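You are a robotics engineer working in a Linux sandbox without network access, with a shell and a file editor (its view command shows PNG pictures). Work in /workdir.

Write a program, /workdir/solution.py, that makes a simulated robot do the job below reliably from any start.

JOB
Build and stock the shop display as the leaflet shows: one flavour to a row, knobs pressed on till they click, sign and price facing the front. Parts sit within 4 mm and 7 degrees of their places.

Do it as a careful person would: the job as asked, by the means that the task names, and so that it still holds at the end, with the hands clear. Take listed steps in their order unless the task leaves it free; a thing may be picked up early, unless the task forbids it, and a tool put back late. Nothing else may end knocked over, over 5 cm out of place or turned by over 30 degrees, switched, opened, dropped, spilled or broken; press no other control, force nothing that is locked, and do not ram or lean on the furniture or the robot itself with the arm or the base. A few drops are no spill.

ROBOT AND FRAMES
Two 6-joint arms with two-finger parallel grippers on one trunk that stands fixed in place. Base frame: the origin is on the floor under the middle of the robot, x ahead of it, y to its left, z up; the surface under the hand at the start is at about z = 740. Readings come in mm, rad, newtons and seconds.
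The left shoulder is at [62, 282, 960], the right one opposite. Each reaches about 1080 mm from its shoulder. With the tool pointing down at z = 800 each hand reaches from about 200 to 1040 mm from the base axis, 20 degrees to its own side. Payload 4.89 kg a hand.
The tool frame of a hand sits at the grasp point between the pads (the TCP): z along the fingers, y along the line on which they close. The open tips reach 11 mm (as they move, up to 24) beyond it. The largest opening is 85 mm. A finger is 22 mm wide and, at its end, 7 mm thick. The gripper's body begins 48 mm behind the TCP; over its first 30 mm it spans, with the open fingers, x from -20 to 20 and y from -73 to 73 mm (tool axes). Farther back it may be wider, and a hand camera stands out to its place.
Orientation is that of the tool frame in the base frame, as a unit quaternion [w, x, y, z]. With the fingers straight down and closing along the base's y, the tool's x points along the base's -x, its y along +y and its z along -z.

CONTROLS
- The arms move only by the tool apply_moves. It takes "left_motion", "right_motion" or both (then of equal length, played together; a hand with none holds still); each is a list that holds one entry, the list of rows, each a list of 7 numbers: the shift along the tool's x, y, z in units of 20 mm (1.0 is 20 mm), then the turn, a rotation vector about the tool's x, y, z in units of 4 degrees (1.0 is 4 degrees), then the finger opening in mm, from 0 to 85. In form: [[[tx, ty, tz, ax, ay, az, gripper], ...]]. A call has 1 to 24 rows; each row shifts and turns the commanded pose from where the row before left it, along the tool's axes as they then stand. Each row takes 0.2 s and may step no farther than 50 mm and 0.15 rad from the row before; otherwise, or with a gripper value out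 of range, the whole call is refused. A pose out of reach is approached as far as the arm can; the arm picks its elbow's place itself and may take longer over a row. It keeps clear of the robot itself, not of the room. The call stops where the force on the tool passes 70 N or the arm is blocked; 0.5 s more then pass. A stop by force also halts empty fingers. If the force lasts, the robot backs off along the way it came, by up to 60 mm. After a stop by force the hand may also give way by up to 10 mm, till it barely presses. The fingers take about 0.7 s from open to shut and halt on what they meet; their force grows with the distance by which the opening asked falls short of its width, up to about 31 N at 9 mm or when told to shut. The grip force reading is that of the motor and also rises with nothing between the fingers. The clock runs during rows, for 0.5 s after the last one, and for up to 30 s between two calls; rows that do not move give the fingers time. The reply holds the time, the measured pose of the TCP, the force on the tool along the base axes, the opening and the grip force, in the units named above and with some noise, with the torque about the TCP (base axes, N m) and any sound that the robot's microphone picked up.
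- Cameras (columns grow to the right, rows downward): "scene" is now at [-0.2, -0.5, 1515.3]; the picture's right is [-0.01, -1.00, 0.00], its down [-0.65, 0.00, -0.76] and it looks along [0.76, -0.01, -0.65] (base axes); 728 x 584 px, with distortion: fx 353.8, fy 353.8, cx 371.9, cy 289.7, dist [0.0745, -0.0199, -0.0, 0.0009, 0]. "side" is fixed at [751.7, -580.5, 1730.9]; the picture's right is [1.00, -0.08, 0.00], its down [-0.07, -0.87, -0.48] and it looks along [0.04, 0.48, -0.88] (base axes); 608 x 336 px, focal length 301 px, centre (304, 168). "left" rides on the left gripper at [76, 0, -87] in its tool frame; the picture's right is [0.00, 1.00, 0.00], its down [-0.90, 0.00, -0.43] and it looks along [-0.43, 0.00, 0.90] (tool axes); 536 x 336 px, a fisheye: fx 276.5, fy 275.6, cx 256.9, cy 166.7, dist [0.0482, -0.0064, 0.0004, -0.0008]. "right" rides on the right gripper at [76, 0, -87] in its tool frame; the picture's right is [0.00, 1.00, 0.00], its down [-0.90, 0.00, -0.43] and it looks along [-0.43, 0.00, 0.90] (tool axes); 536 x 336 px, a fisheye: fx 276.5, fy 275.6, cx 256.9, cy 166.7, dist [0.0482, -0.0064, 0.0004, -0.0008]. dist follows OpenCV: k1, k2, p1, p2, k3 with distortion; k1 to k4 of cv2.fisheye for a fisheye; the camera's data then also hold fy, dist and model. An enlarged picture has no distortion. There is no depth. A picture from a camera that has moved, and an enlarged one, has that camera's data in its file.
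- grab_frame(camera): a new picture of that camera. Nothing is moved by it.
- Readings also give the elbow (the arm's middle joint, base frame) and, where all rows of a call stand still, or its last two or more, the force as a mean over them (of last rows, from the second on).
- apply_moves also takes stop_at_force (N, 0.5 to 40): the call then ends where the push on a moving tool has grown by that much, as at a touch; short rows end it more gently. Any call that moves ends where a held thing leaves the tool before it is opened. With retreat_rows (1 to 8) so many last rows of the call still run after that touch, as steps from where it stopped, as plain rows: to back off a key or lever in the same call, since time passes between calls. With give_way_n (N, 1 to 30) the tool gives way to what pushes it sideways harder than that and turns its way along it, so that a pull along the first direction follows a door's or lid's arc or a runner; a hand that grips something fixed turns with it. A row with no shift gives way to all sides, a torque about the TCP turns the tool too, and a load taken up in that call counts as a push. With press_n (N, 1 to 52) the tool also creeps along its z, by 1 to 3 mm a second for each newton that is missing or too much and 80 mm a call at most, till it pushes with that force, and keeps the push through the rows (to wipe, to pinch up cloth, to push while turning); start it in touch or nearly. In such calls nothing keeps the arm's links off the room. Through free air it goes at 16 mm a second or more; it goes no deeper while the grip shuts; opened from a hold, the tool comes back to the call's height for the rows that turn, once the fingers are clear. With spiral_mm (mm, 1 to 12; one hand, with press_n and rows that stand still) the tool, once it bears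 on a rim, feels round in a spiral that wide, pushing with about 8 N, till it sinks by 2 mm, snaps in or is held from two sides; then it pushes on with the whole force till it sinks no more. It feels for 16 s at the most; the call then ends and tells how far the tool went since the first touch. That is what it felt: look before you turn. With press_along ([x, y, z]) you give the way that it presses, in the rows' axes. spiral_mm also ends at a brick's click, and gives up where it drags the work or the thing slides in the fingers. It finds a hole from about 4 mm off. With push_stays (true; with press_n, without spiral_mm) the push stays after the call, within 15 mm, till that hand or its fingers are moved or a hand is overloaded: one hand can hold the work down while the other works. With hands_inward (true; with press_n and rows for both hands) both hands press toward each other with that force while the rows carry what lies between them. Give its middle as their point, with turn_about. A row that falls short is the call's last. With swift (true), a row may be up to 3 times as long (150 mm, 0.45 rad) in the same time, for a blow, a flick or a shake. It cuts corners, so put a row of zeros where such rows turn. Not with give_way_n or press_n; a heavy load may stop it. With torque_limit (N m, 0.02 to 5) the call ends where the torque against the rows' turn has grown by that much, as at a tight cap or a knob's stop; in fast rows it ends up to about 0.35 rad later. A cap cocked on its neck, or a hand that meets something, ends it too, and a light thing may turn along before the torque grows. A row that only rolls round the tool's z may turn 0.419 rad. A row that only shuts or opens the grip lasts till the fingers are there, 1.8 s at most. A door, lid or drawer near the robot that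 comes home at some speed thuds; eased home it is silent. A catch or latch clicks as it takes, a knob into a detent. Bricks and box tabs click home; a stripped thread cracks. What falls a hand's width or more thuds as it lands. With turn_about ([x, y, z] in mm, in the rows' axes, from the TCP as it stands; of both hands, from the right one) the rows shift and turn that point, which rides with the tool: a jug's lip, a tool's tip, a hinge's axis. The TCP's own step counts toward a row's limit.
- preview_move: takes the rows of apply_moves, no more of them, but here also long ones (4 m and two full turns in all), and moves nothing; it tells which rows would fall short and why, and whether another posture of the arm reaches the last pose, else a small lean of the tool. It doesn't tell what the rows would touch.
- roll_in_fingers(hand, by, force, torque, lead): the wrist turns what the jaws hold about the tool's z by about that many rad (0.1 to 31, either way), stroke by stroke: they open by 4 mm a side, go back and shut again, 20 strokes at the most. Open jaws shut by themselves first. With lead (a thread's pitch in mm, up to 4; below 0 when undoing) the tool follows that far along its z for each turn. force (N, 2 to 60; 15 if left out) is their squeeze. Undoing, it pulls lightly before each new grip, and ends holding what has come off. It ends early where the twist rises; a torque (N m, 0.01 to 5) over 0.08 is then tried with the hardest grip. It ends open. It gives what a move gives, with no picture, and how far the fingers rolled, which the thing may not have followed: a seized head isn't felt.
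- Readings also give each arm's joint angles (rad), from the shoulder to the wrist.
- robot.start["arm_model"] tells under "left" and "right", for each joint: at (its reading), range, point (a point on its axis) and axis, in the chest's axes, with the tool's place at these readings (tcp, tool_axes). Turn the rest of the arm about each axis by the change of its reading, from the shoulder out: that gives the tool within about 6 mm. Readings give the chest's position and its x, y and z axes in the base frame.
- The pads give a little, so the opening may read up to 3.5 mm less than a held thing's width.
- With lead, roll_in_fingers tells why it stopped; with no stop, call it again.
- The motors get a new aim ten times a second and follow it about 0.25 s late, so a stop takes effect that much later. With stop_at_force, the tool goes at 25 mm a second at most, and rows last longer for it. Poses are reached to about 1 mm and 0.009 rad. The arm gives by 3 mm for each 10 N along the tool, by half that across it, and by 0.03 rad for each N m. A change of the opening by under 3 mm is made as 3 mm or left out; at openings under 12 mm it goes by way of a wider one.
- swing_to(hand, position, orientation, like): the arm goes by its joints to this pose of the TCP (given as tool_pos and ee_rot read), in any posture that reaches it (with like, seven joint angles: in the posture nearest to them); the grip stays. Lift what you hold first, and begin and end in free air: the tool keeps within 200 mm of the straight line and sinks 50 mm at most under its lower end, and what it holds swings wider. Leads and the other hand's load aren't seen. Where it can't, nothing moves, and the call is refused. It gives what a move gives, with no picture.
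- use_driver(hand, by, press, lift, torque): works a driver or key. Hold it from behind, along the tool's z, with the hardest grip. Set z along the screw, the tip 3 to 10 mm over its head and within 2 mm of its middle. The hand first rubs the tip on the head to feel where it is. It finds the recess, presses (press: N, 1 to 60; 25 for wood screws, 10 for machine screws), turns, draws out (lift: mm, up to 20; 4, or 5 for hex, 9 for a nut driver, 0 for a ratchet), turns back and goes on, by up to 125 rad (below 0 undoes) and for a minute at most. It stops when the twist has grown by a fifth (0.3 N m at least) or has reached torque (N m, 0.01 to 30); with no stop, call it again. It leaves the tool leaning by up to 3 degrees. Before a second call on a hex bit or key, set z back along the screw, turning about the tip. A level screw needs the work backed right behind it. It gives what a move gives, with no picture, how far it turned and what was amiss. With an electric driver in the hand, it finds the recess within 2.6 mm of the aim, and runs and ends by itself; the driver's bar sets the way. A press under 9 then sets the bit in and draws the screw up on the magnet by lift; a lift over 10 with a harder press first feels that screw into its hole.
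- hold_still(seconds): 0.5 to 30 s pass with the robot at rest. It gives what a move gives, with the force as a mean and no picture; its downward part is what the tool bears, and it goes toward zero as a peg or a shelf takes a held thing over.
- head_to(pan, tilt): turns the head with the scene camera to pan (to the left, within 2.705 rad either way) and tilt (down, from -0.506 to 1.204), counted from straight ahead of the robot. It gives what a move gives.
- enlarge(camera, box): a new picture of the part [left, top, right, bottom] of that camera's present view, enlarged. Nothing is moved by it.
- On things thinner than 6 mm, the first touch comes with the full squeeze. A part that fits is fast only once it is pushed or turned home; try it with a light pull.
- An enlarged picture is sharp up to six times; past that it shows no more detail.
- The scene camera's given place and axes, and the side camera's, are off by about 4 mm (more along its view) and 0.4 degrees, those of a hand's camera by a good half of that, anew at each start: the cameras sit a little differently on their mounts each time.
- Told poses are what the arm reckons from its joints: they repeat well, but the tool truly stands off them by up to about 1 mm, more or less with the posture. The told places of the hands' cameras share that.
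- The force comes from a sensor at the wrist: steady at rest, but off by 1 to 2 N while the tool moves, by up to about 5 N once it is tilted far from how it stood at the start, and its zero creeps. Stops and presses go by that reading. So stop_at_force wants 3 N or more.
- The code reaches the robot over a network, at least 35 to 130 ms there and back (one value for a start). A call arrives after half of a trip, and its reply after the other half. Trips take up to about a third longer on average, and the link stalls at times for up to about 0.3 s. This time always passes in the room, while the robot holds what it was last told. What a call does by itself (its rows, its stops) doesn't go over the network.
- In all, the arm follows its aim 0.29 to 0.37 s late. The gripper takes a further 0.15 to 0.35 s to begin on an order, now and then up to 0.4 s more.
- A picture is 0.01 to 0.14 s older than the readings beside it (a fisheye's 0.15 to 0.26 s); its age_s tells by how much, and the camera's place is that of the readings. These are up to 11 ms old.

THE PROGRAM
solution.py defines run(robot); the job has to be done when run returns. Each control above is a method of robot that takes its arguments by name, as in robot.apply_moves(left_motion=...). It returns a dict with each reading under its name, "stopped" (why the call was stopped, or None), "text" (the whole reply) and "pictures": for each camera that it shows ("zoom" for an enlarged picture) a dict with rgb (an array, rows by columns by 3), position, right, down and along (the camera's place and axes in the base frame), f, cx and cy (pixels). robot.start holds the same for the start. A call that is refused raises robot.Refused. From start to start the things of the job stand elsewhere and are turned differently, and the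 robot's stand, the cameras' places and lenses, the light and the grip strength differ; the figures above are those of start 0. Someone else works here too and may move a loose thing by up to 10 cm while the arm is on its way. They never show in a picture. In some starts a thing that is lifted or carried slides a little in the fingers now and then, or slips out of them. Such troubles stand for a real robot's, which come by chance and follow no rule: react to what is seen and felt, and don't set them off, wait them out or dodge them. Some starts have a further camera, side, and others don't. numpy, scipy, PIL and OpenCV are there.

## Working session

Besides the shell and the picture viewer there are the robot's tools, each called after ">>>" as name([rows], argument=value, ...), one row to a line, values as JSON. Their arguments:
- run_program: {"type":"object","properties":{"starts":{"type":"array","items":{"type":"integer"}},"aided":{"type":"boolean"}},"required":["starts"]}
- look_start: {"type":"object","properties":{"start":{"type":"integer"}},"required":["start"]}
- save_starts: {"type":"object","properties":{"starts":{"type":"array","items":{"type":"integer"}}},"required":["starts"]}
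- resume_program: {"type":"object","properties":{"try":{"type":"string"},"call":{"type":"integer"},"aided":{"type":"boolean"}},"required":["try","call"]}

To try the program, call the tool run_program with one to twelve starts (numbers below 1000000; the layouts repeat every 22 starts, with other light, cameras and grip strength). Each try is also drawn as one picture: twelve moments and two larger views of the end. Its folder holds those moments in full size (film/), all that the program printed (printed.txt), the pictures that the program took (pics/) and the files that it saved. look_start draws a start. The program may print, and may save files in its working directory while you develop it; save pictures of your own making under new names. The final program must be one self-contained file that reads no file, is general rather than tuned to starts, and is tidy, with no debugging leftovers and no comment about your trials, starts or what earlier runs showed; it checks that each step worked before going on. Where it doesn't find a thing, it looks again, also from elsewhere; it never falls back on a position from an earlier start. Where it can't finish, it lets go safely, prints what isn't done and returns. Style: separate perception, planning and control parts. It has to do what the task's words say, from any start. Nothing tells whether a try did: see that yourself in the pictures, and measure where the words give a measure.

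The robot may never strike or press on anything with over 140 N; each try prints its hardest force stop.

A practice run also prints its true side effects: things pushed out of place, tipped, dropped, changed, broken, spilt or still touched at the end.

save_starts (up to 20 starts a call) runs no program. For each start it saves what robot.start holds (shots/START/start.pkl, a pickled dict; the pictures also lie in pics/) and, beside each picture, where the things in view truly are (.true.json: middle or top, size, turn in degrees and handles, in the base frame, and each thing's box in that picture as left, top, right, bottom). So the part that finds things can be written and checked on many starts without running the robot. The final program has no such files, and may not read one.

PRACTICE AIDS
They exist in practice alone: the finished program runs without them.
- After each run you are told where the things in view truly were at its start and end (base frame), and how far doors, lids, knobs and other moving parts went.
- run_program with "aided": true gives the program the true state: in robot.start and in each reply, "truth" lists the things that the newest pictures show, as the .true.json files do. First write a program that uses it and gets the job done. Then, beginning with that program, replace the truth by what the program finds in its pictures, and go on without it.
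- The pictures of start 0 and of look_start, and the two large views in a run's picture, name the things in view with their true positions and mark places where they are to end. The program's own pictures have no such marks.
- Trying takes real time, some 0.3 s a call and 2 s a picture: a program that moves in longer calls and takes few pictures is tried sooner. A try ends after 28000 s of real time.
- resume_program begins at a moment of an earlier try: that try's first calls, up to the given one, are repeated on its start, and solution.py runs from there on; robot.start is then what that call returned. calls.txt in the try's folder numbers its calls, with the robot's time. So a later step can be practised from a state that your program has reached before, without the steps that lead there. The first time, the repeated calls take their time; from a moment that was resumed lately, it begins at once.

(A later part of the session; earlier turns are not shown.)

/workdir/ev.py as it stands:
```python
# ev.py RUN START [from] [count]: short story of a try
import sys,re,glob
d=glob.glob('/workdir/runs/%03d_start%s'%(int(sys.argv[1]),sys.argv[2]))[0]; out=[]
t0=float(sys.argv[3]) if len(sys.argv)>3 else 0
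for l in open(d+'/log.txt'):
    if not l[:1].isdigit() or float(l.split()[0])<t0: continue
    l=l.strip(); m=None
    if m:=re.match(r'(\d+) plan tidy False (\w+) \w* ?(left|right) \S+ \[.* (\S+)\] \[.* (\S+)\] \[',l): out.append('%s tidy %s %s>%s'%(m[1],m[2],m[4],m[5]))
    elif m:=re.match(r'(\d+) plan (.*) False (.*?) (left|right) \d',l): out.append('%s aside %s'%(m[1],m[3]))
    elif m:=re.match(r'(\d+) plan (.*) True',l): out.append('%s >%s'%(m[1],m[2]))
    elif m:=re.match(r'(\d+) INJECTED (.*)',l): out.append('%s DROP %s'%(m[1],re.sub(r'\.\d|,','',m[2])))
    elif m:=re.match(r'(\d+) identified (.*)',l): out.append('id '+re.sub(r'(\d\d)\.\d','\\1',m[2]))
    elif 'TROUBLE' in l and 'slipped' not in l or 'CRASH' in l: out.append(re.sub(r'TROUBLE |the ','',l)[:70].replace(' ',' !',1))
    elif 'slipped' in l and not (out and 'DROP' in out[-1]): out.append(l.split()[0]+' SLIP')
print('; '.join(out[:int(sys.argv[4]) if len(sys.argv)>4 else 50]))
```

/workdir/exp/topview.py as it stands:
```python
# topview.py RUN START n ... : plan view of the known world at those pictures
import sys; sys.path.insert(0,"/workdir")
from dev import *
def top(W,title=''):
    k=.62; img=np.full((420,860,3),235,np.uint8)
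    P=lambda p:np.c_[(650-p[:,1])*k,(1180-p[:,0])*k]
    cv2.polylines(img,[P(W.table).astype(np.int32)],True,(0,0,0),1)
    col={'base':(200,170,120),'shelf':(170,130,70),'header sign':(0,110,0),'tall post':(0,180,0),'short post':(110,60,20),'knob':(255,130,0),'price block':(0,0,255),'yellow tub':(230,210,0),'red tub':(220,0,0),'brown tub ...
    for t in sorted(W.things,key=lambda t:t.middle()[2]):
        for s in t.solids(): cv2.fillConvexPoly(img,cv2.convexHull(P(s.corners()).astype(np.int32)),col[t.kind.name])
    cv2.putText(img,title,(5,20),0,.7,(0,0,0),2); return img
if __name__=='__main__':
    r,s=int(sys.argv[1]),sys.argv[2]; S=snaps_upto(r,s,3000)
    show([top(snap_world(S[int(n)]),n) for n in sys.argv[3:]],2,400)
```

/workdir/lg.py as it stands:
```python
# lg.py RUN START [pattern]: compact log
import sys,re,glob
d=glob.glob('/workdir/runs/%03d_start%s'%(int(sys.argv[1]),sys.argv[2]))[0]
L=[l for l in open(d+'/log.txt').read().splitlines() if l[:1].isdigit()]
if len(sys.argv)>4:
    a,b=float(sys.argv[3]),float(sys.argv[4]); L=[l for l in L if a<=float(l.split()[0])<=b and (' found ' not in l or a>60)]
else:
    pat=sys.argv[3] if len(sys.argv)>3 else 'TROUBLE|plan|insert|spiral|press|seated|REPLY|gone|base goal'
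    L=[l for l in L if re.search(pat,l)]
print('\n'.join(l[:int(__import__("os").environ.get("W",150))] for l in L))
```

>>> run_program(starts=[239,241,242,244,248,251,253,254,255,256,257,258])

```text
start 239: the program ran to its end; ended at 1321 s after 611 calls; force stops 0; side effects: show knob0 on the floor; picture: runs/028_start239/film.png
truly, at the start (base frame, mm): display base middle [842.0, -148.0, 756.0], turned -84.0 degrees; short post middle [1021.0, -493.0, 764.0], turned -157.0 degrees; short post middle [891.0, -588.0, 764.0], turned 92.0 degrees; display shelf middle [675.0, -471.0, 746.0], turned -101.0 degrees; tall post middle [894.0, -389.0, 781.0], turned -14.0 degrees; tall post middle [1083.0, -510.0, 781.0], turned -103.0 degrees; display shelf middle [792.0, -572.0, 746.0], turned 91.0 degrees; header sign middle [952.0, -443.0, 797.0], turned -90.0 degrees; price block middle [810.0, 200.0, 756.0], turned 63.0 degrees; spiral cracker tub middle [895.0, 163.0, 766.0], turned 127.0 degrees; spiral cracker tub middle [750.0, 90.0, 766.0], turned -71.0 degrees; spiral cracker tub middle [657.0, -87.0, 766.0], turned 114.0 degrees; macaroni tub middle [718.0, 312.0, 766.0], turned -64.0 degrees; macaroni tub middle [700.0, 225.0, 766.0], turned 6.0 degrees; macaroni tub middle [863.0, 375.0, 766.0], turned 163.0 degrees; cheese stick tub middle [983.0, 89.0, 766.0], turned 120.0 degrees
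truly, at the end (base frame, mm): display base middle [753.0, -91.0, 756.0], turned -84.0 degrees; short post middle [779.0, -207.0, 784.0], turned -172.0 degrees; short post middle [756.0, 28.0, 784.0], turned 157.0 degrees; display shelf middle [768.0, -89.0, 792.0], turned 96.0 degrees; tall post middle [821.0, 34.0, 801.0], turned 22.0 degrees; tall post middle [845.0, -201.0, 801.0], turned 13.0 degrees; display shelf middle [834.0, -83.0, 826.0], turned -84.0 degrees; header sign middle [838.0, -276.0, 797.0], turned 6.0 degrees; price block middle [810.0, 200.0, 756.0], turned 63.0 degrees; spiral cracker tub middle [895.0, 163.0, 766.0], turned 127.0 degrees; spiral cracker tub middle [750.0, 90.0, 766.0], turned -71.0 degrees; spiral cracker tub middle [824.0, -346.0, 766.0], turned 90.0 degrees; macaroni tub middle [718.0, 312.0, 766.0], turned -64.0 degrees; macaroni tub middle [700.0, 225.0, 766.0], turned 6.0 degrees; macaroni tub middle [863.0, 375.0, 766.0], turned 163.0 degrees; cheese stick tub middle [983.0, 89.0, 766.0], turned 120.0 degrees
Not done: right knob not in its place, right yellow tub not in its place, middle yellow tub not in its place, left yellow tub not in its place, right red tub not in its place, middle red tub not in its place, left red tub not in its place, right brown tub not in its place, middle brown tub not in its place, left brown tub not in its place, price block not in its place, header sign not in its place (last trouble: no knob is to be found)

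start 241: the program ran to its end; ended at 980 s after 529 calls; force stops 0; side effects: none; picture: runs/028_start241/film.png
truly, at the start (base frame, mm): display base middle [863.0, -3.0, 756.0], turned -94.0 degrees; short post middle [859.0, -388.0, 764.0], turned 19.0 degrees; short post middle [976.0, -463.0, 764.0], turned -35.0 degrees; display shelf middle [674.0, -320.0, 746.0], turned -97.0 degrees; tall post middle [1068.0, -292.0, 781.0], turned 156.0 degrees; tall post middle [886.0, -214.0, 781.0], turned 100.0 degrees; display shelf middle [781.0, -322.0, 746.0], turned -89.0 degrees; header sign middle [949.0, -298.0, 797.0], turned -99.0 degrees; price block middle [677.0, 57.0, 756.0], turned -4.0 degrees; spiral cracker tub middle [846.0, 187.0, 766.0], turned 101.0 degrees; spiral cracker tub middle [907.0, 346.0, 766.0], turned 127.0 degrees; spiral cracker tub middle [761.0, 192.0, 766.0], turned -164.0 degrees; macaroni tub middle [1045.0, 387.0, 766.0], turned -40.0 degrees; macaroni tub middle [731.0, 503.0, 766.0], turned 100.0 degrees; macaroni tub middle [693.0, 386.0, 766.0], turned 1.0 degrees; cheese stick tub middle [812.0, 274.0, 766.0], turned -19.0 degrees
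truly, at the end (base frame, mm): display base middle [766.0, -32.0, 756.0], turned -93.0 degrees; short post middle [787.0, 85.0, 784.0], turned 57.0 degrees; short post middle [776.0, -150.0, 784.0], turned -17.0 degrees; display shelf middle [848.0, -36.0, 826.0], turned -93.0 degrees; tall post middle [842.0, -154.0, 801.0], turned 113.0 degrees; tall post middle [853.0, 82.0, 801.0], turned 128.0 degrees; display shelf middle [782.0, -33.0, 792.0], turned 87.0 degrees; header sign middle [847.0, -35.0, 889.0], turned -93.0 degrees; price block middle [669.0, -27.0, 768.0], turned -92.0 degrees; spiral cracker tub middle [715.0, -29.0, 778.0], turned 138.0 degrees; spiral cracker tub middle [718.0, 38.0, 778.0], turned 153.0 degrees; spiral cracker tub middle [712.0, -98.0, 778.0], turned -167.0 degrees; macaroni tub middle [781.0, -32.0, 816.0], turned -83.0 degrees; macaroni tub middle [785.0, 35.0, 816.0], turned 108.0 degrees; macaroni tub middle [778.0, -100.0, 816.0], turned -22.0 degrees; cheese stick tub middle [848.0, -35.0, 850.0], turned -73.0 degrees
The display is built and stocked.

start 242: the program ran to its end; ended at 1070 s after 580 calls; force stops 0; side effects: none; picture: runs/028_start242/film.png
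truly, at the start (base frame, mm): display base middle [860.0, -65.0, 756.0], turned -93.0 degrees; short post middle [609.0, -262.0, 764.0], turned -99.0 degrees; short post middle [1018.0, -171.0, 764.0], turned -148.0 degrees; display shelf middle [680.0, -355.0, 746.0], turned -89.0 degrees; tall post middle [869.0, -440.0, 781.0], turned 147.0 degrees; tall post middle [891.0, -366.0, 781.0], turned -108.0 degrees; display shelf middle [776.0, -361.0, 746.0], turned -86.0 degrees; header sign middle [947.0, -375.0, 797.0], turned -92.0 degrees; price block middle [669.0, -16.0, 756.0], turned 70.0 degrees; spiral cracker tub middle [888.0, 437.0, 766.0], turned 31.0 degrees; spiral cracker tub middle [613.0, 275.0, 766.0], turned 61.0 degrees; spiral cracker tub middle [831.0, 184.0, 766.0], turned 97.0 degrees; macaroni tub middle [792.0, 319.0, 766.0], turned -37.0 degrees; macaroni tub middle [713.0, 450.0, 766.0], turned 62.0 degrees; macaroni tub middle [970.0, 218.0, 766.0], turned -119.0 degrees; cheese stick tub middle [959.0, 129.0, 766.0], turned 70.0 degrees
truly, at the end (base frame, mm): display base middle [762.0, -67.0, 756.0], turned -93.0 degrees; short post middle [771.0, -186.0, 784.0], turned -87.0 degrees; short post middle [783.0, 50.0, 784.0], turned -132.0 degrees; display shelf middle [844.0, -71.0, 826.0], turned 87.0 degrees; tall post middle [837.0, -189.0, 801.0], turned 164.0 degrees; tall post middle [849.0, 47.0, 801.0], turned -72.0 degrees; display shelf middle [777.0, -68.0, 792.0], turned 87.0 degrees; header sign middle [843.0, -71.0, 889.0], turned -93.0 degrees; price block middle [665.0, -61.0, 768.0], turned -92.0 degrees; spiral cracker tub middle [714.0, 3.0, 778.0], turned 48.0 degrees; spiral cracker tub middle [710.0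, -64.0, 778.0], turned 48.0 degrees; spiral cracker tub middle [707.0, -132.0, 778.0], turned 93.0 degrees; macaroni tub middle [776.0, -68.0, 816.0], turned -82.0 degrees; macaroni tub middle [780.0, 0.0, 816.0], turned 27.0 degrees; macaroni tub middle [772.0, -135.0, 816.0], turned -141.0 degrees; cheese stick tub middle [839.0, -138.0, 850.0], turned 57.0 degrees
The display is built and stocked.

start 244: the program ran to its end; ended at 969 s after 534 calls; force stops 0; side effects: none; picture: runs/028_start244/film.png
truly, at the start (base frame, mm): display base middle [840.0, -150.0, 756.0], turned -90.0 degrees; short post middle [832.0, -339.0, 764.0], turned -147.0 degrees; short post middle [1085.0, -369.0, 764.0], turned -118.0 degrees; display shelf middle [679.0, -480.0, 746.0], turned -91.0 degrees; tall post middle [882.0, -396.0, 781.0], turned -79.0 degrees; tall post middle [600.0, -411.0, 781.0], turned 80.0 degrees; display shelf middle [817.0, -586.0, 746.0], turned -113.0 degrees; header sign middle [950.0, -461.0, 797.0], turned -84.0 degrees; price block middle [678.0, -134.0, 756.0], turned -85.0 degrees; spiral cracker tub middle [933.0, 58.0, 766.0], turned -47.0 degrees; spiral cracker tub middle [940.0, 150.0, 766.0], turned -56.0 degrees; spiral cracker tub middle [668.0, -34.0, 766.0], turned 158.0 degrees; macaroni tub middle [794.0, 239.0, 766.0], turned 89.0 degrees; macaroni tub middle [701.0, 357.0, 766.0], turned 77.0 degrees; macaroni tub middle [901.0, 284.0, 766.0], turned 45.0 degrees; cheese stick tub middle [672.0, 78.0, 766.0], turned 164.0 degrees
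truly, at the end (base frame, mm): display base middle [730.0, -135.0, 756.0], turned -91.0 degrees; short post middle [746.0, -18.0, 784.0], turned -108.0 degrees; short post middle [743.0, -253.0, 784.0], turned 152.0 degrees; display shelf middle [744.0, -135.0, 792.0], turned 90.0 degrees; tall post middle [812.0, -18.0, 801.0], turned -50.0 degrees; tall post middle [809.0, -255.0, 801.0], turned 89.0 degrees; display shelf middle [811.0, -137.0, 826.0], turned -91.0 degrees; header sign middle [810.0, -136.0, 889.0], turned -91.0 degrees; price block middle [632.0, -134.0, 768.0], turned -91.0 degrees; spiral cracker tub middle [678.0, -134.0, 778.0], turned -77.0 degrees; spiral cracker tub middle [679.0, -67.0, 778.0], turned -15.0 degrees; spiral cracker tub middle [677.0, -202.0, 778.0], turned 145.0 degrees; macaroni tub middle [743.0, -203.0, 816.0], turned 69.0 degrees; macaroni tub middle [746.0, -66.0, 816.0], turned 95.0 degrees; macaroni tub middle [743.0, -136.0, 816.0], turned 75.0 degrees; cheese stick tub middle [811.0, -137.0, 850.0], turned -177.0 degrees
The display is built and stocked.

start 248: the program ran to its end; ended at 1430 s after 710 calls; force stops 0; side effects: none; picture: runs/028_start248/film.png
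truly, at the start (base frame, mm): display base middle [870.0, -9.0, 756.0], turned -85.0 degrees; short post middle [1075.0, -279.0, 764.0], turned 17.0 degrees; short post middle [669.0, -270.0, 764.0], turned 137.0 degrees; display shelf middle [731.0, -327.0, 746.0], turned -90.0 degrees; tall post middle [930.0, -471.0, 781.0], turned -114.0 degrees; tall post middle [961.0, -327.0, 781.0], turned 178.0 degrees; display shelf middle [847.0, -313.0, 746.0], turned -95.0 degrees; header sign middle [1006.0, -356.0, 797.0], turned -89.0 degrees; price block middle [689.0, 135.0, 756.0], turned 72.0 degrees; spiral cracker tub middle [808.0, 206.0, 766.0], turned -164.0 degrees; spiral cracker tub middle [714.0, 440.0, 766.0], turned -55.0 degrees; spiral cracker tub middle [1066.0, 352.0, 766.0], turned 81.0 degrees; macaroni tub middle [966.0, 362.0, 766.0], turned -30.0 degrees; macaroni tub middle [869.0, 406.0, 766.0], turned 57.0 degrees; macaroni tub middle [719.0, 269.0, 766.0], turned 129.0 degrees; cheese stick tub middle [929.0, 229.0, 766.0], turned 170.0 degrees
truly, at the end (base frame, mm): display base middle [778.0, -23.0, 756.0], turned -89.0 degrees; short post middle [795.0, -141.0, 784.0], turned 18.0 degrees; short post middle [792.0, 95.0, 784.0], turned 169.0 degrees; display shelf middle [860.0, -22.0, 826.0], turned 91.0 degrees; tall post middle [861.0, -140.0, 801.0], turned -94.0 degrees; tall post middle [857.0, 96.0, 801.0], turned -151.0 degrees; display shelf middle [794.0, -23.0, 792.0], turned -89.0 degrees; header sign middle [859.0, -22.0, 889.0], turned -89.0 degrees; price block middle [681.0, -23.0, 768.0], turned -89.0 degrees; spiral cracker tub middle [727.0, -91.0, 778.0], turned -162.0 degrees; spiral cracker tub middle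 [727.0, -23.0, 778.0], turned -34.0 degrees; spiral cracker tub middle [726.0, 45.0, 778.0], turned 52.0 degrees; macaroni tub middle [793.0, -23.0, 816.0], turned 2.0 degrees; macaroni tub middle [793.0, 45.0, 816.0], turned 17.0 degrees; macaroni tub middle [794.0, -91.0, 816.0], turned 120.0 degrees; cheese stick tub middle [860.0, -89.0, 850.0], turned 142.0 degrees
The display is built and stocked.

start 251: the program ran to its end; ended at 1032 s after 567 calls; force stops 0; side effects: none; picture: runs/028_start251/film.png
truly, at the start (base frame, mm): display base middle [846.0, -97.0, 756.0], turned -86.0 degrees; short post middle [1000.0, -545.0, 764.0], turned -119.0 degrees; short post middle [858.0, -378.0, 764.0], turned 107.0 degrees; display shelf middle [672.0, -454.0, 746.0], turned -81.0 degrees; tall post middle [1043.0, -416.0, 781.0], turned -128.0 degrees; tall post middle [853.0, -298.0, 781.0], turned -77.0 degrees; display shelf middle [773.0, -416.0, 746.0], turned -93.0 degrees; header sign middle [929.0, -449.0, 797.0], turned -92.0 degrees; price block middle [663.0, -90.0, 756.0], turned -14.0 degrees; spiral cracker tub middle [1005.0, 164.0, 766.0], turned -178.0 degrees; spiral cracker tub middle [885.0, 208.0, 766.0], turned -139.0 degrees; spiral cracker tub middle [807.0, 121.0, 766.0], turned 20.0 degrees; macaroni tub middle [664.0, 378.0, 766.0], turned 100.0 degrees; macaroni tub middle [681.0, 198.0, 766.0], turned -79.0 degrees; macaroni tub middle [623.0, 102.0, 766.0], turned -113.0 degrees; cheese stick tub middle [797.0, 274.0, 766.0], turned 130.0 degrees
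truly, at the end (base frame, mm): display base middle [756.0, -83.0, 756.0], turned -86.0 degrees; short post middle [779.0, -201.0, 784.0], turned -94.0 degrees; short post middle [764.0, 35.0, 784.0], turned 145.0 degrees; display shelf middle [837.0, -78.0, 826.0], turned 94.0 degrees; tall post middle [845.0, -196.0, 801.0], turned -25.0 degrees; tall post middle [829.0, 40.0, 801.0], turned -53.0 degrees; display shelf middle [771.0, -83.0, 792.0], turned 94.0 degrees; header sign middle [837.0, -78.0, 889.0], turned -86.0 degrees; price block middle [660.0, -90.0, 768.0], turned -86.0 degrees; spiral cracker tub middle [700.0, -18.0, 778.0], turned 165.0 degrees; spiral cracker tub middle [705.0, -87.0, 778.0], turned -95.0 degrees; spiral cracker tub middle [709.0, -155.0, 778.0], turned 54.0 degrees; macaroni tub middle [767.0, -16.0, 816.0], turned 63.0 degrees; macaroni tub middle [771.0, -84.0, 816.0], turned -75.0 degrees; macaroni tub middle [775.0, -150.0, 816.0], turned -110.0 degrees; cheese stick tub middle [837.0, -77.0, 850.0], turned 85.0 degrees
The display is built and stocked.

start 253: the program ran to its end; ended at 989 s after 518 calls; force stops 0; side effects: none; picture: runs/028_start253/film.png
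truly, at the start (base frame, mm): display base middle [879.0, -45.0, 756.0], turned -88.0 degrees; short post middle [884.0, -257.0, 764.0], turned 164.0 degrees; short post middle [836.0, -269.0, 764.0], turned -101.0 degrees; display shelf middle [666.0, -459.0, 746.0], turned -94.0 degrees; tall post middle [889.0, -394.0, 781.0], turned -74.0 degrees; tall post middle [862.0, -340.0, 781.0], turned -64.0 degrees; display shelf middle [770.0, -374.0, 746.0], turned -91.0 degrees; header sign middle [969.0, -334.0, 797.0], turned -102.0 degrees; price block middle [694.0, 35.0, 756.0], turned -31.0 degrees; spiral cracker tub middle [879.0, 470.0, 766.0], turned -65.0 degrees; spiral cracker tub middle [646.0, 434.0, 766.0], turned -9.0 degrees; spiral cracker tub middle [981.0, 206.0, 766.0], turned 90.0 degrees; macaroni tub middle [911.0, 143.0, 766.0], turned 89.0 degrees; macaroni tub middle [848.0, 241.0, 766.0], turned 71.0 degrees; macaroni tub middle [752.0, 426.0, 766.0], turned -23.0 degrees; cheese stick tub middle [1020.0, 332.0, 766.0], turned 141.0 degrees
truly, at the end (base frame, mm): display base middle [739.0, -32.0, 756.0], turned -89.0 degrees; short post middle [757.0, -149.0, 784.0], turned 174.0 degrees; short post middle [752.0, 86.0, 784.0], turned -70.0 degrees; display shelf middle [821.0, -31.0, 826.0], turned 91.0 degrees; tall post middle [823.0, -148.0, 801.0], turned -53.0 degrees; tall post middle [818.0, 88.0, 801.0], turned -23.0 degrees; display shelf middle [754.0, -32.0, 792.0], turned 92.0 degrees; header sign middle [820.0, -30.0, 889.0], turned -89.0 degrees; price block middle [642.0, -34.0, 768.0], turned -89.0 degrees; spiral cracker tub middle [687.0, 35.0, 778.0], turned -105.0 degrees; spiral cracker tub middle [688.0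, -33.0, 778.0], turned 12.0 degrees; spiral cracker tub middle [689.0, -101.0, 778.0], turned 90.0 degrees; macaroni tub middle [756.0, -99.0, 816.0], turned 91.0 degrees; macaroni tub middle [754.0, -32.0, 816.0], turned 25.0 degrees; macaroni tub middle [752.0, 37.0, 816.0], turned -71.0 degrees; cheese stick tub middle [819.0, 39.0, 850.0], turned 82.0 degrees
The display is built and stocked.

start 254: the program ran to its end; ended at 839 s after 409 calls; force stops 0; side effects: none; picture: runs/028_start254/film.png
truly, at the start (base frame, mm): display base middle [839.0, -1.0, 756.0], turned -88.0 degrees; short post middle [1083.0, -229.0, 764.0], turned -124.0 degrees; short post middle [884.0, -444.0, 764.0], turned -84.0 degrees; display shelf middle [646.0, -346.0, 746.0], turned -89.0 degrees; tall post middle [894.0, -375.0, 781.0], turned -132.0 degrees; tall post middle [933.0, -560.0, 781.0], turned -36.0 degrees; display shelf middle [805.0, -407.0, 746.0], turned -93.0 degrees; header sign middle [946.0, -359.0, 797.0], turned -91.0 degrees; price block middle [662.0, -49.0, 756.0], turned 132.0 degrees; spiral cracker tub middle [733.0, 308.0, 766.0], turned -151.0 degrees; spiral cracker tub middle [879.0, 282.0, 766.0], turned 97.0 degrees; spiral cracker tub middle [646.0, 304.0, 766.0], turned 158.0 degrees; macaroni tub middle [985.0, 314.0, 766.0], turned -41.0 degrees; macaroni tub middle [949.0, 190.0, 766.0], turned -89.0 degrees; macaroni tub middle [711.0, 451.0, 766.0], turned -61.0 degrees; cheese stick tub middle [803.0, 198.0, 766.0], turned -93.0 degrees
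truly, at the end (base frame, mm): display base middle [741.0, -33.0, 756.0], turned -89.0 degrees; short post middle [1083.0, -229.0, 764.0], turned -124.0 degrees; short post middle [911.0, -427.0, 764.0], turned -29.0 degrees; display shelf middle [646.0, -346.0, 746.0], turned -89.0 degrees; tall post middle [819.0, 87.0, 801.0], turned -92.0 degrees; tall post middle [905.0, -312.0, 752.0], turned 90.0 degrees; display shelf middle [841.0, -511.0, 746.0], turned 2.0 degrees; header sign middle [826.0, -595.0, 797.0], turned 2.0 degrees; price block middle [757.0, -413.0, 756.0], turned -178.0 degrees; spiral cracker tub middle [733.0, 308.0, 766.0], turned -151.0 degrees; spiral cracker tub middle [879.0, 282.0, 766.0], turned 97.0 degrees; spiral cracker tub middle [646.0, 304.0, 766.0], turned 158.0 degrees; macaroni tub middle [985.0, 314.0, 766.0], turned -41.0 degrees; macaroni tub middle [949.0, 190.0, 766.0], turned -89.0 degrees; macaroni tub middle [711.0, 451.0, 766.0], turned -61.0 degrees; cheese stick tub middle [803.0, 198.0, 766.0], turned -93.0 degrees
Not done: right tall post not in its place, left short post not in its place, right short post not in its place, middle shelf not in its place, top shelf not in its place, left knob not in its place, right knob not in its place, right yellow tub not in its place, middle yellow tub not in its place, left yellow tub not in its place, right red tub not in its place, middle red tub not in its place, left red tub not in its place, right brown tub not in its place, middle brown tub not in its place, left brown tub not in its place, price block not in its place, header sign not in its place (last trouble: no way to get at the tall post)

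start 255: the program ran to its end; ended at 1027 s after 520 calls; force stops 0; side effects: none; picture: runs/028_start255/film.png
truly, at the start (base frame, mm): display base middle [838.0, -14.0, 756.0], turned -92.0 degrees; short post middle [865.0, -218.0, 764.0], turned 170.0 degrees; short post middle [851.0, -521.0, 764.0], turned 160.0 degrees; display shelf middle [693.0, -310.0, 746.0], turned -89.0 degrees; tall post middle [998.0, -90.0, 781.0], turned 9.0 degrees; tall post middle [1042.0, -305.0, 781.0], turned 145.0 degrees; display shelf middle [776.0, -333.0, 746.0], turned -90.0 degrees; header sign middle [932.0, -303.0, 797.0], turned -93.0 degrees; price block middle [771.0, 212.0, 756.0], turned 166.0 degrees; spiral cracker tub middle [871.0, 309.0, 766.0], turned -130.0 degrees; spiral cracker tub middle [722.0, 324.0, 766.0], turned 133.0 degrees; spiral cracker tub middle [970.0, 188.0, 766.0], turned -27.0 degrees; macaroni tub middle [958.0, 349.0, 766.0], turned -84.0 degrees; macaroni tub middle [702.0, 503.0, 766.0], turned -89.0 degrees; macaroni tub middle [732.0, 408.0, 766.0], turned 92.0 degrees; cheese stick tub middle [791.0, 477.0, 766.0], turned 91.0 degrees
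truly, at the end (base frame, mm): display base middle [740.0, -13.0, 756.0], turned -92.0 degrees; short post middle [758.0, 105.0, 784.0], turned -159.0 degrees; short post middle [752.0, -131.0, 784.0], turned -170.0 degrees; display shelf middle [754.0, -14.0, 792.0], turned 88.0 degrees; tall post middle [824.0, 103.0, 801.0], turned 16.0 degrees; tall post middle [818.0, -133.0, 801.0], turned -107.0 degrees; display shelf middle [821.0, -15.0, 826.0], turned 88.0 degrees; header sign middle [821.0, -14.0, 889.0], turned -92.0 degrees; price block middle [643.0, -10.0, 768.0], turned -92.0 degrees; spiral cracker tub middle [690.0, 57.0, 778.0], turned -162.0 degrees; spiral cracker tub middle [689.0, -12.0, 778.0], turned 160.0 degrees; spiral cracker tub middle [686.0, -79.0, 778.0], turned -28.0 degrees; macaroni tub middle [753.0, -82.0, 816.0], turned -95.0 degrees; macaroni tub middle [756.0, 55.0, 816.0], turned -149.0 degrees; macaroni tub middle [754.0, -14.0, 816.0], turned 41.0 degrees; cheese stick tub middle [823.0, 53.0, 850.0], turned 20.0 degrees
The display is built and stocked.

start 256: the program ran to its end; ended at 1199 s after 611 calls; force stops 0; side effects: none; picture: runs/028_start256/film.png
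truly, at the start (base frame, mm): display base middle [849.0, -69.0, 756.0], turned -90.0 degrees; short post middle [866.0, -269.0, 764.0], turned 120.0 degrees; short post middle [1007.0, -493.0, 764.0], turned -37.0 degrees; display shelf middle [662.0, -385.0, 746.0], turned -82.0 degrees; tall post middle [1020.0, -362.0, 781.0], turned 136.0 degrees; tall post middle [1038.0, -302.0, 781.0], turned -109.0 degrees; display shelf middle [767.0, -390.0, 746.0], turned -95.0 degrees; header sign middle [956.0, -361.0, 797.0], turned -91.0 degrees; price block middle [665.0, 12.0, 756.0], turned 135.0 degrees; spiral cracker tub middle [871.0, 235.0, 766.0], turned 172.0 degrees; spiral cracker tub middle [778.0, 321.0, 766.0], turned 81.0 degrees; spiral cracker tub middle [748.0, 178.0, 766.0], turned 152.0 degrees; macaroni tub middle [774.0, 425.0, 766.0], turned 172.0 degrees; macaroni tub middle [646.0, 334.0, 766.0], turned 122.0 degrees; macaroni tub middle [973.0, 125.0, 766.0], turned -88.0 degrees; cheese stick tub middle [891.0, 129.0, 766.0], turned 139.0 degrees
truly, at the end (base frame, mm): display base middle [762.0, -80.0, 756.0], turned -90.0 degrees; short post middle [777.0, 39.0, 784.0], turned 166.0 degrees; short post middle [777.0, -198.0, 784.0], turned -18.0 degrees; display shelf middle [843.0, -79.0, 826.0], turned 90.0 degrees; tall post middle [843.0, 39.0, 801.0], turned -143.0 degrees; tall post middle [843.0, -197.0, 801.0], turned -109.0 degrees; display shelf middle [776.0, -80.0, 792.0], turned 90.0 degrees; header sign middle [843.0, -79.0, 889.0], turned -90.0 degrees; price block middle [665.0, -79.0, 768.0], turned -90.0 degrees; spiral cracker tub middle [710.0, -80.0, 778.0], turned -158.0 degrees; spiral cracker tub middle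 [711.0, -11.0, 778.0], turned 51.0 degrees; spiral cracker tub middle [710.0, -147.0, 778.0], turned 152.0 degrees; macaroni tub middle [776.0, -12.0, 816.0], turned 132.0 degrees; macaroni tub middle [776.0, -80.0, 816.0], turned 152.0 degrees; macaroni tub middle [775.0, -148.0, 816.0], turned -88.0 degrees; cheese stick tub middle [843.0, -147.0, 850.0], turned 141.0 degrees
The display is built and stocked.

start 257: the program ran to its end; ended at 1030 s after 551 calls; force stops 0; side effects: none; picture: runs/028_start257/film.png
truly, at the start (base frame, mm): display base middle [871.0, -4.0, 756.0], turned -88.0 degrees; short post middle [982.0, -334.0, 764.0], turned -172.0 degrees; short post middle [989.0, -269.0, 764.0], turned 158.0 degrees; display shelf middle [678.0, -344.0, 746.0], turned -93.0 degrees; tall post middle [850.0, -195.0, 781.0], turned -174.0 degrees; tall post middle [860.0, -481.0, 781.0], turned -53.0 degrees; display shelf middle [782.0, -299.0, 746.0], turned -90.0 degrees; header sign middle [937.0, -325.0, 797.0], turned -90.0 degrees; price block middle [692.0, 28.0, 756.0], turned 157.0 degrees; spiral cracker tub middle [867.0, 530.0, 766.0], turned 166.0 degrees; spiral cracker tub middle [655.0, 109.0, 766.0], turned 105.0 degrees; spiral cracker tub middle [952.0, 271.0, 766.0], turned 59.0 degrees; macaroni tub middle [952.0, 443.0, 766.0], turned -40.0 degrees; macaroni tub middle [770.0, 247.0, 766.0], turned -163.0 degrees; macaroni tub middle [755.0, 483.0, 766.0], turned 145.0 degrees; cheese stick tub middle [857.0, 421.0, 766.0], turned 77.0 degrees
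truly, at the end (base frame, mm): display base middle [731.0, -4.0, 756.0], turned -90.0 degrees; short post middle [747.0, -121.0, 784.0], turned -163.0 degrees; short post middle [746.0, 114.0, 784.0], turned -152.0 degrees; display shelf middle [813.0, -3.0, 826.0], turned 90.0 degrees; tall post middle [811.0, 115.0, 801.0], turned -154.0 degrees; tall post middle [813.0, -121.0, 801.0], turned -34.0 degrees; display shelf middle [746.0, -4.0, 792.0], turned 91.0 degrees; header sign middle [812.0, -4.0, 889.0], turned -90.0 degrees; price block middle [634.0, -5.0, 768.0], turned -90.0 degrees; spiral cracker tub middle [680.0, 63.0, 778.0], turned 116.0 degrees; spiral cracker tub middle [680.0, -72.0, 778.0], turned 106.0 degrees; spiral cracker tub middle [680.0, -4.0, 778.0], turned 90.0 degrees; macaroni tub middle [745.0, 64.0, 816.0], turned -89.0 degrees; macaroni tub middle [747.0, -72.0, 816.0], turned -174.0 degrees; macaroni tub middle [746.0, -4.0, 816.0], turned 97.0 degrees; cheese stick tub middle [812.0, -3.0, 850.0], turned 17.0 degrees
The display is built and stocked.

start 258: the program ran to its end; ended at 1099 s after 565 calls; force stops 0; side effects: none; picture: runs/028_start258/film.png
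truly, at the start (base frame, mm): display base middle [861.0, -41.0, 756.0], turned -91.0 degrees; short post middle [709.0, -154.0, 764.0], turned 163.0 degrees; short post middle [1054.0, -282.0, 764.0], turned 50.0 degrees; display shelf middle [683.0, -343.0, 746.0], turned -91.0 degrees; tall post middle [886.0, -390.0, 781.0], turned -47.0 degrees; tall post middle [879.0, -462.0, 781.0], turned 106.0 degrees; display shelf middle [789.0, -397.0, 746.0], turned -101.0 degrees; header sign middle [954.0, -331.0, 797.0], turned -99.0 degrees; price block middle [627.0, 58.0, 756.0], turned -113.0 degrees; spiral cracker tub middle [808.0, 266.0, 766.0], turned -16.0 degrees; spiral cracker tub middle [1039.0, 376.0, 766.0], turned 164.0 degrees; spiral cracker tub middle [954.0, 240.0, 766.0], turned 35.0 degrees; macaroni tub middle [906.0, 365.0, 766.0], turned 112.0 degrees; macaroni tub middle [718.0, 257.0, 766.0], turned -83.0 degrees; macaroni tub middle [730.0, 151.0, 766.0], turned 64.0 degrees; cheese stick tub middle [830.0, 152.0, 766.0], turned 48.0 degrees
truly, at the end (base frame, mm): display base middle [773.0, -56.0, 756.0], turned -91.0 degrees; short post middle [790.0, 62.0, 784.0], turned -178.0 degrees; short post middle [785.0, -174.0, 784.0], turned 53.0 degrees; display shelf middle [788.0, -56.0, 792.0], turned 89.0 degrees; tall post middle [855.0, 61.0, 801.0], turned -19.0 degrees; tall post middle [851.0, -175.0, 801.0], turned 125.0 degrees; display shelf middle [854.0, -57.0, 826.0], turned -91.0 degrees; header sign middle [853.0, -57.0, 889.0], turned -91.0 degrees; price block middle [676.0, -54.0, 768.0], turned -91.0 degrees; spiral cracker tub middle [719.0, -123.0, 778.0], turned -27.0 degrees; spiral cracker tub middle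 [722.0, 13.0, 778.0], turned 134.0 degrees; spiral cracker tub middle [721.0, -55.0, 778.0], turned 64.0 degrees; macaroni tub middle [789.0, 12.0, 816.0], turned 69.0 degrees; macaroni tub middle [787.0, -56.0, 816.0], turned -54.0 degrees; macaroni tub middle [786.0, -125.0, 816.0], turned 63.0 degrees; cheese stick tub middle [852.0, -125.0, 850.0], turned 7.0 degrees
The display is built and stocked.
```

```bash
cd /workdir && for s in 239 254 248 256; do echo "== $s"; python3 ev.py 28 $s 0 60 | sed 's/[0-9]* >[a-z]* [a-z]* tub; //g'; done; for s in 241 242 244 251 253 255 257 258; do echo "$s: $(grep -h TROUBLE runs/028_start$s/log.txt | sed 's/TROUBLE the //' | tr '\n' ';')"; done
```

```text
== 239
id short post up 1.00 [1020 -494 764]; id price block up 1.00 [811 198 756]; 188 >left tall post; 229 >right tall post; 274 >left short post; 309 aside header sign; 345 >right short post; 383 >middle shelf; 430 >top shelf; 453 SLIP; id None [733 -136 790]; id None [1169 47 754]; id None [1161 -347 754]; id None [1066 -305 782]; id None [1202 48 754]; id shelf up 1.00 [815 -454 746]; 612 >top shelf; 647 >left knob; 666 SLIP; id None [732 -136 790]; id None [756 27 808]; id None [1169 47 754]; id None [880 -192 766]; id None [1160 -347 754]; id None [655 -104 770]; id None [800 -68 842]; id None [807 -137 842]; id None [1068 -303 782]; id None [1201 48 754]; id knob up 1.00 [613 -326 750]; 896 >left knob; 939 !no knob is to be found; id None [733 -137 790]; id None [779 -207 807]; id None [1170 47 754]; id None [880 -202 770]; id None [1161 -347 754]; id None [804 -110 842]; id None [655 -98 770]; id None [1067 -304 782]; id None [1200 47 754]; 1131 !no knob is to be found; id None [732 -133 790]; id None [779 -207 807]; id None [1169 47 754]; id None [811 58 754]; id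 None [1162 -347 754]; id None [800 -71 842]; id None [655 -102 770]; id None [1067 -303 782]; id None [1202 47 754]; 1316 !no knob is to be found
== 254
id price block up 1.00 [661 -48 756]; 158 >left tall post; 192 >right tall post; 213 SLIP; id tall post up -0.00 [904 -311 752]; 237 tidy header 1.0>1.0; 277 tidy shelf 1.0>1.0; 314 tidy price 1.0>1.0; 345 tidy short 1.0>1.0; 375 tidy short 1.0>1.0; 402 !no way to get at tall post; id tall post up 0.00 [904 -311 752]; 415 tidy short 1.0>1.0; 446 tidy short 1.0>1.0; 473 !no way to get at tall post; id tall post up -0.00 [904 -311 752]; 486 tidy short 1.0>1.0; 518 tidy short 1.0>1.0; 545 !no way to get at tall post; id tall post up -0.00 [904 -311 752]; 558 tidy short 1.0>1.0; 589 tidy short 1.0>1.0; 616 !no way to get at tall post; id tall post up -0.00 [904 -311 752]; 629 tidy short 1.0>1.0; 660 tidy short 1.0>1.0; 689 !no way to get at tall post; id tall post up -0.00 [904 -311 752]; 702 tidy short 1.0>1.0; 733 tidy short 1.0>1.0; 761 !no way to get at tall post; id tall post up -0.00 [904 -311 752]; 774 tidy short 1.0>1.0; 805 tidy short 1.0>1.0
== 248
id price block up 1.00 [689 136 756]; 218 >left tall post; 254 >right tall post; 291 >left short post; 328 aside header sign; 362 >right short post; 396 >middle shelf; 434 >top shelf; 481 >left knob; 530 >right knob; 925 >price block; 973 >header sign; 1079 tidy brown 1.0>1.0; 1198 tidy brown 1.0>1.0; 1309 tidy brown 1.0>1.0; 1342 >left brown tub
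== 256
id short post up 1.00 [1007 -492 764]; id tall post up 1.00 [1021 -362 781]; id None [931 49 801]; id price block up 1.00 [666 13 756]; id tall post up 1.00 [1038 -301 781]; 274 !base has moved; 276 !base is not where it was; 306 >left tall post; 367 aside header sign; 406 >right tall post; 444 >left short post; 478 >right short post; 515 >middle shelf; 555 >top shelf; 599 >left knob; 655 >right knob; 1042 >price block; 1078 >header sign; 1101 SLIP; id header sign up 1.00 [743 -437 797]; 1121 >header sign
241: 98 knob has moved ;
242: 728 red tub is not where it was ;912 price block slipped in the fingers ;
244: 
251: 
253: 
255: 96 knob has moved ;
257: 
258: 
```

```bash
cd /workdir && python3 lg.py 28 254 'pic' | awk '$1>=200 && $1<=420' | tr '\n' ' ' | sed 's/pic //g; s/right//g'; echo; python3 lg.py 28 239 645 670 | cut -c1-200 | head -30; grep -n "" runs/028_start239/moves.txt | awk '$2>=655 && $2<=672' | cut -c1-230
```

```text
203 89  222 97 scene 222 98 scene 222 99 scene 222 100 scene 231 103  237 105  250 108 scene 250 109  254 112 scene 254 113  267 119  277 125 scene 277 126  285 128  290 131  303 137  314 143  319 145  324 148  333 153  345 159  350 161  355 163  364 168  375 174  379 176  383 178  391 183  402 189  402 190 scene 410 193  415 195  
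647 pic 319 right
647 pic 320 scene
647 display [-0.0 0.2 -0.0] 0.93 1474
647   fit shelf 0.99 610 [-0.2 0.1 0.2 0.0 -0.0 0.1]
647 seated top shelf 0.79 0.06 [0.3 0.7 0.2]
647 plan left knob True knob right 2.55 [15.6 0.0 0.0]
653 pic 322 right
654 settle 0 [-0.3 0.2 0.2]
658 pic 325 right
660 settle 1 [0.0 0.2 -0.2]
661 gripped knob 22.00 [0.0 -0.2 -0.2]
666 REPLY stopped in row 8 (right hand): the held thing left the tool; the commanded pose is now the measured one {'heard': 'thud'}
666 TROUBLE the knob slipped in the fingers 
219:#324 658.1 r [764.9 -377.2 770.9] [1.0 0.0 0.9] gap 34.4 F [0.6 0.0 0.9] T [0.03, 0.1, 0.02] {'stop_at_force': 7.0}  
220:#326 659.5 r [765.5 -377.2 767.7] [1.0 0.2 0.7] gap 34.4 F [1.3 -0.4 0.4] T [0.06, 0.21, 0.03]   
221:#327 661.3 r [765.6 -378.0 767.7] [1.1 -0.6 0.7] gap 22.0 F [1.0 -0.3 0.8] T [0.04, 0.14, 0.03]   
222:#328 663.6 r [765.3 -377.9 832.5] [0.8 -0.5 0.5] gap 22.0 F [0.3 -0.8 0.1] T [0.12, 0.05, 0.01]   
223:#329 666.0 r [761.4 -216.3 916.0] [0.0 0.0 0.0] gap 0.0 F [-0.1 -0.7 0.7] T [0.12, -0.02, 0.02]  stopped in row 8 (right hand): the held thing left the tool; the commanded  {'heard': 'thud'}
224:#330 667.9 r [761.3 -216.4 916.1] [-0.1 -0.1 0.1] gap 0.0 F [0.2 -0.9 0.5] T [0.12, 0.02, 0.01]   
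225:#331 669.6 r [761.5 -216.3 941.1] [0.1 0.0 0.1] gap 0.0 F [0.5 -0.1 0.3] T [0.02, 0.08, -0.01]   
```

```bash
cd /workdir && python3 lg.py 28 239 'knob|REPLY' | grep -v "lies\|  fit" | cut -c1-170 | head -30; python3 lg.py 28 239 'pic' | awk '$1>=425 && $1<=470 || $1>660 && $1<690' | tr '\n' ' ' | sed 's/pic //g; s/right//g'
```

```text
8 found knob [650.0 -191.1 740.0] 0.97 1.00
8 found knob [761.7 -387.2 740.0] 0.98 1.00
50 found knob [764.5 -377.6 740.0] 0.98 1.00
50 found knob [653.1 -181.5 740.0] 0.97 1.00
145 gripped knob 22.00 [-0.9 -0.1 0.0]
453 REPLY stopped in row 15 (right hand): the held thing left the tool; the commanded pose is now the measured one {'heard': 'thud, thud'}
455 REPLY None {'heard': 'thud, thud'}
461 not seen knob [880.9 -473.6] -0.87 1.00
597 not seen knob [765.2 -377.5] 0.00 0.00
647 plan left knob True knob right 2.55 [15.6 0.0 0.0]
661 gripped knob 22.00 [0.0 -0.2 -0.2]
666 REPLY stopped in row 8 (right hand): the held thing left the tool; the commanded pose is now the measured one {'heard': 'thud'}
666 TROUBLE the knob slipped in the fingers 
674 found knob [613.4 -326.6 740.0] 1.00 1.00
881 not seen knob [613.7 -326.5] 0.00 0.00
896 identified knob up 1.00 [613.6 -326.5 750.0]
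896 plan left knob True knob right 2.54 [15.6 0.0 0.0]
910 gripped knob 21.60 [0.5 -0.5 -0.2]
930 insert left knob True 1.49 [0.9 -0.8 1.6]
932 REPLY None {'heard': 'snap'}
939 TROUBLE no knob is to be found 
1131 TROUBLE no knob is to be found 
1316 TROUBLE no knob is to be found 
430 220  430 221 scene 440 224  444 227  461 235 scene 461 236 scene 461 237 scene 461 238 scene 674 333 scene 674 334 scene 674 335 scene 674 336 scene 683 339  688 341  688 342 scene 
```

```bash
cd /workdir && python3 exp/topview.py 28 254 105 145 195 && cp pics/m.png pics/m2.png
```

```text
(no output)
```

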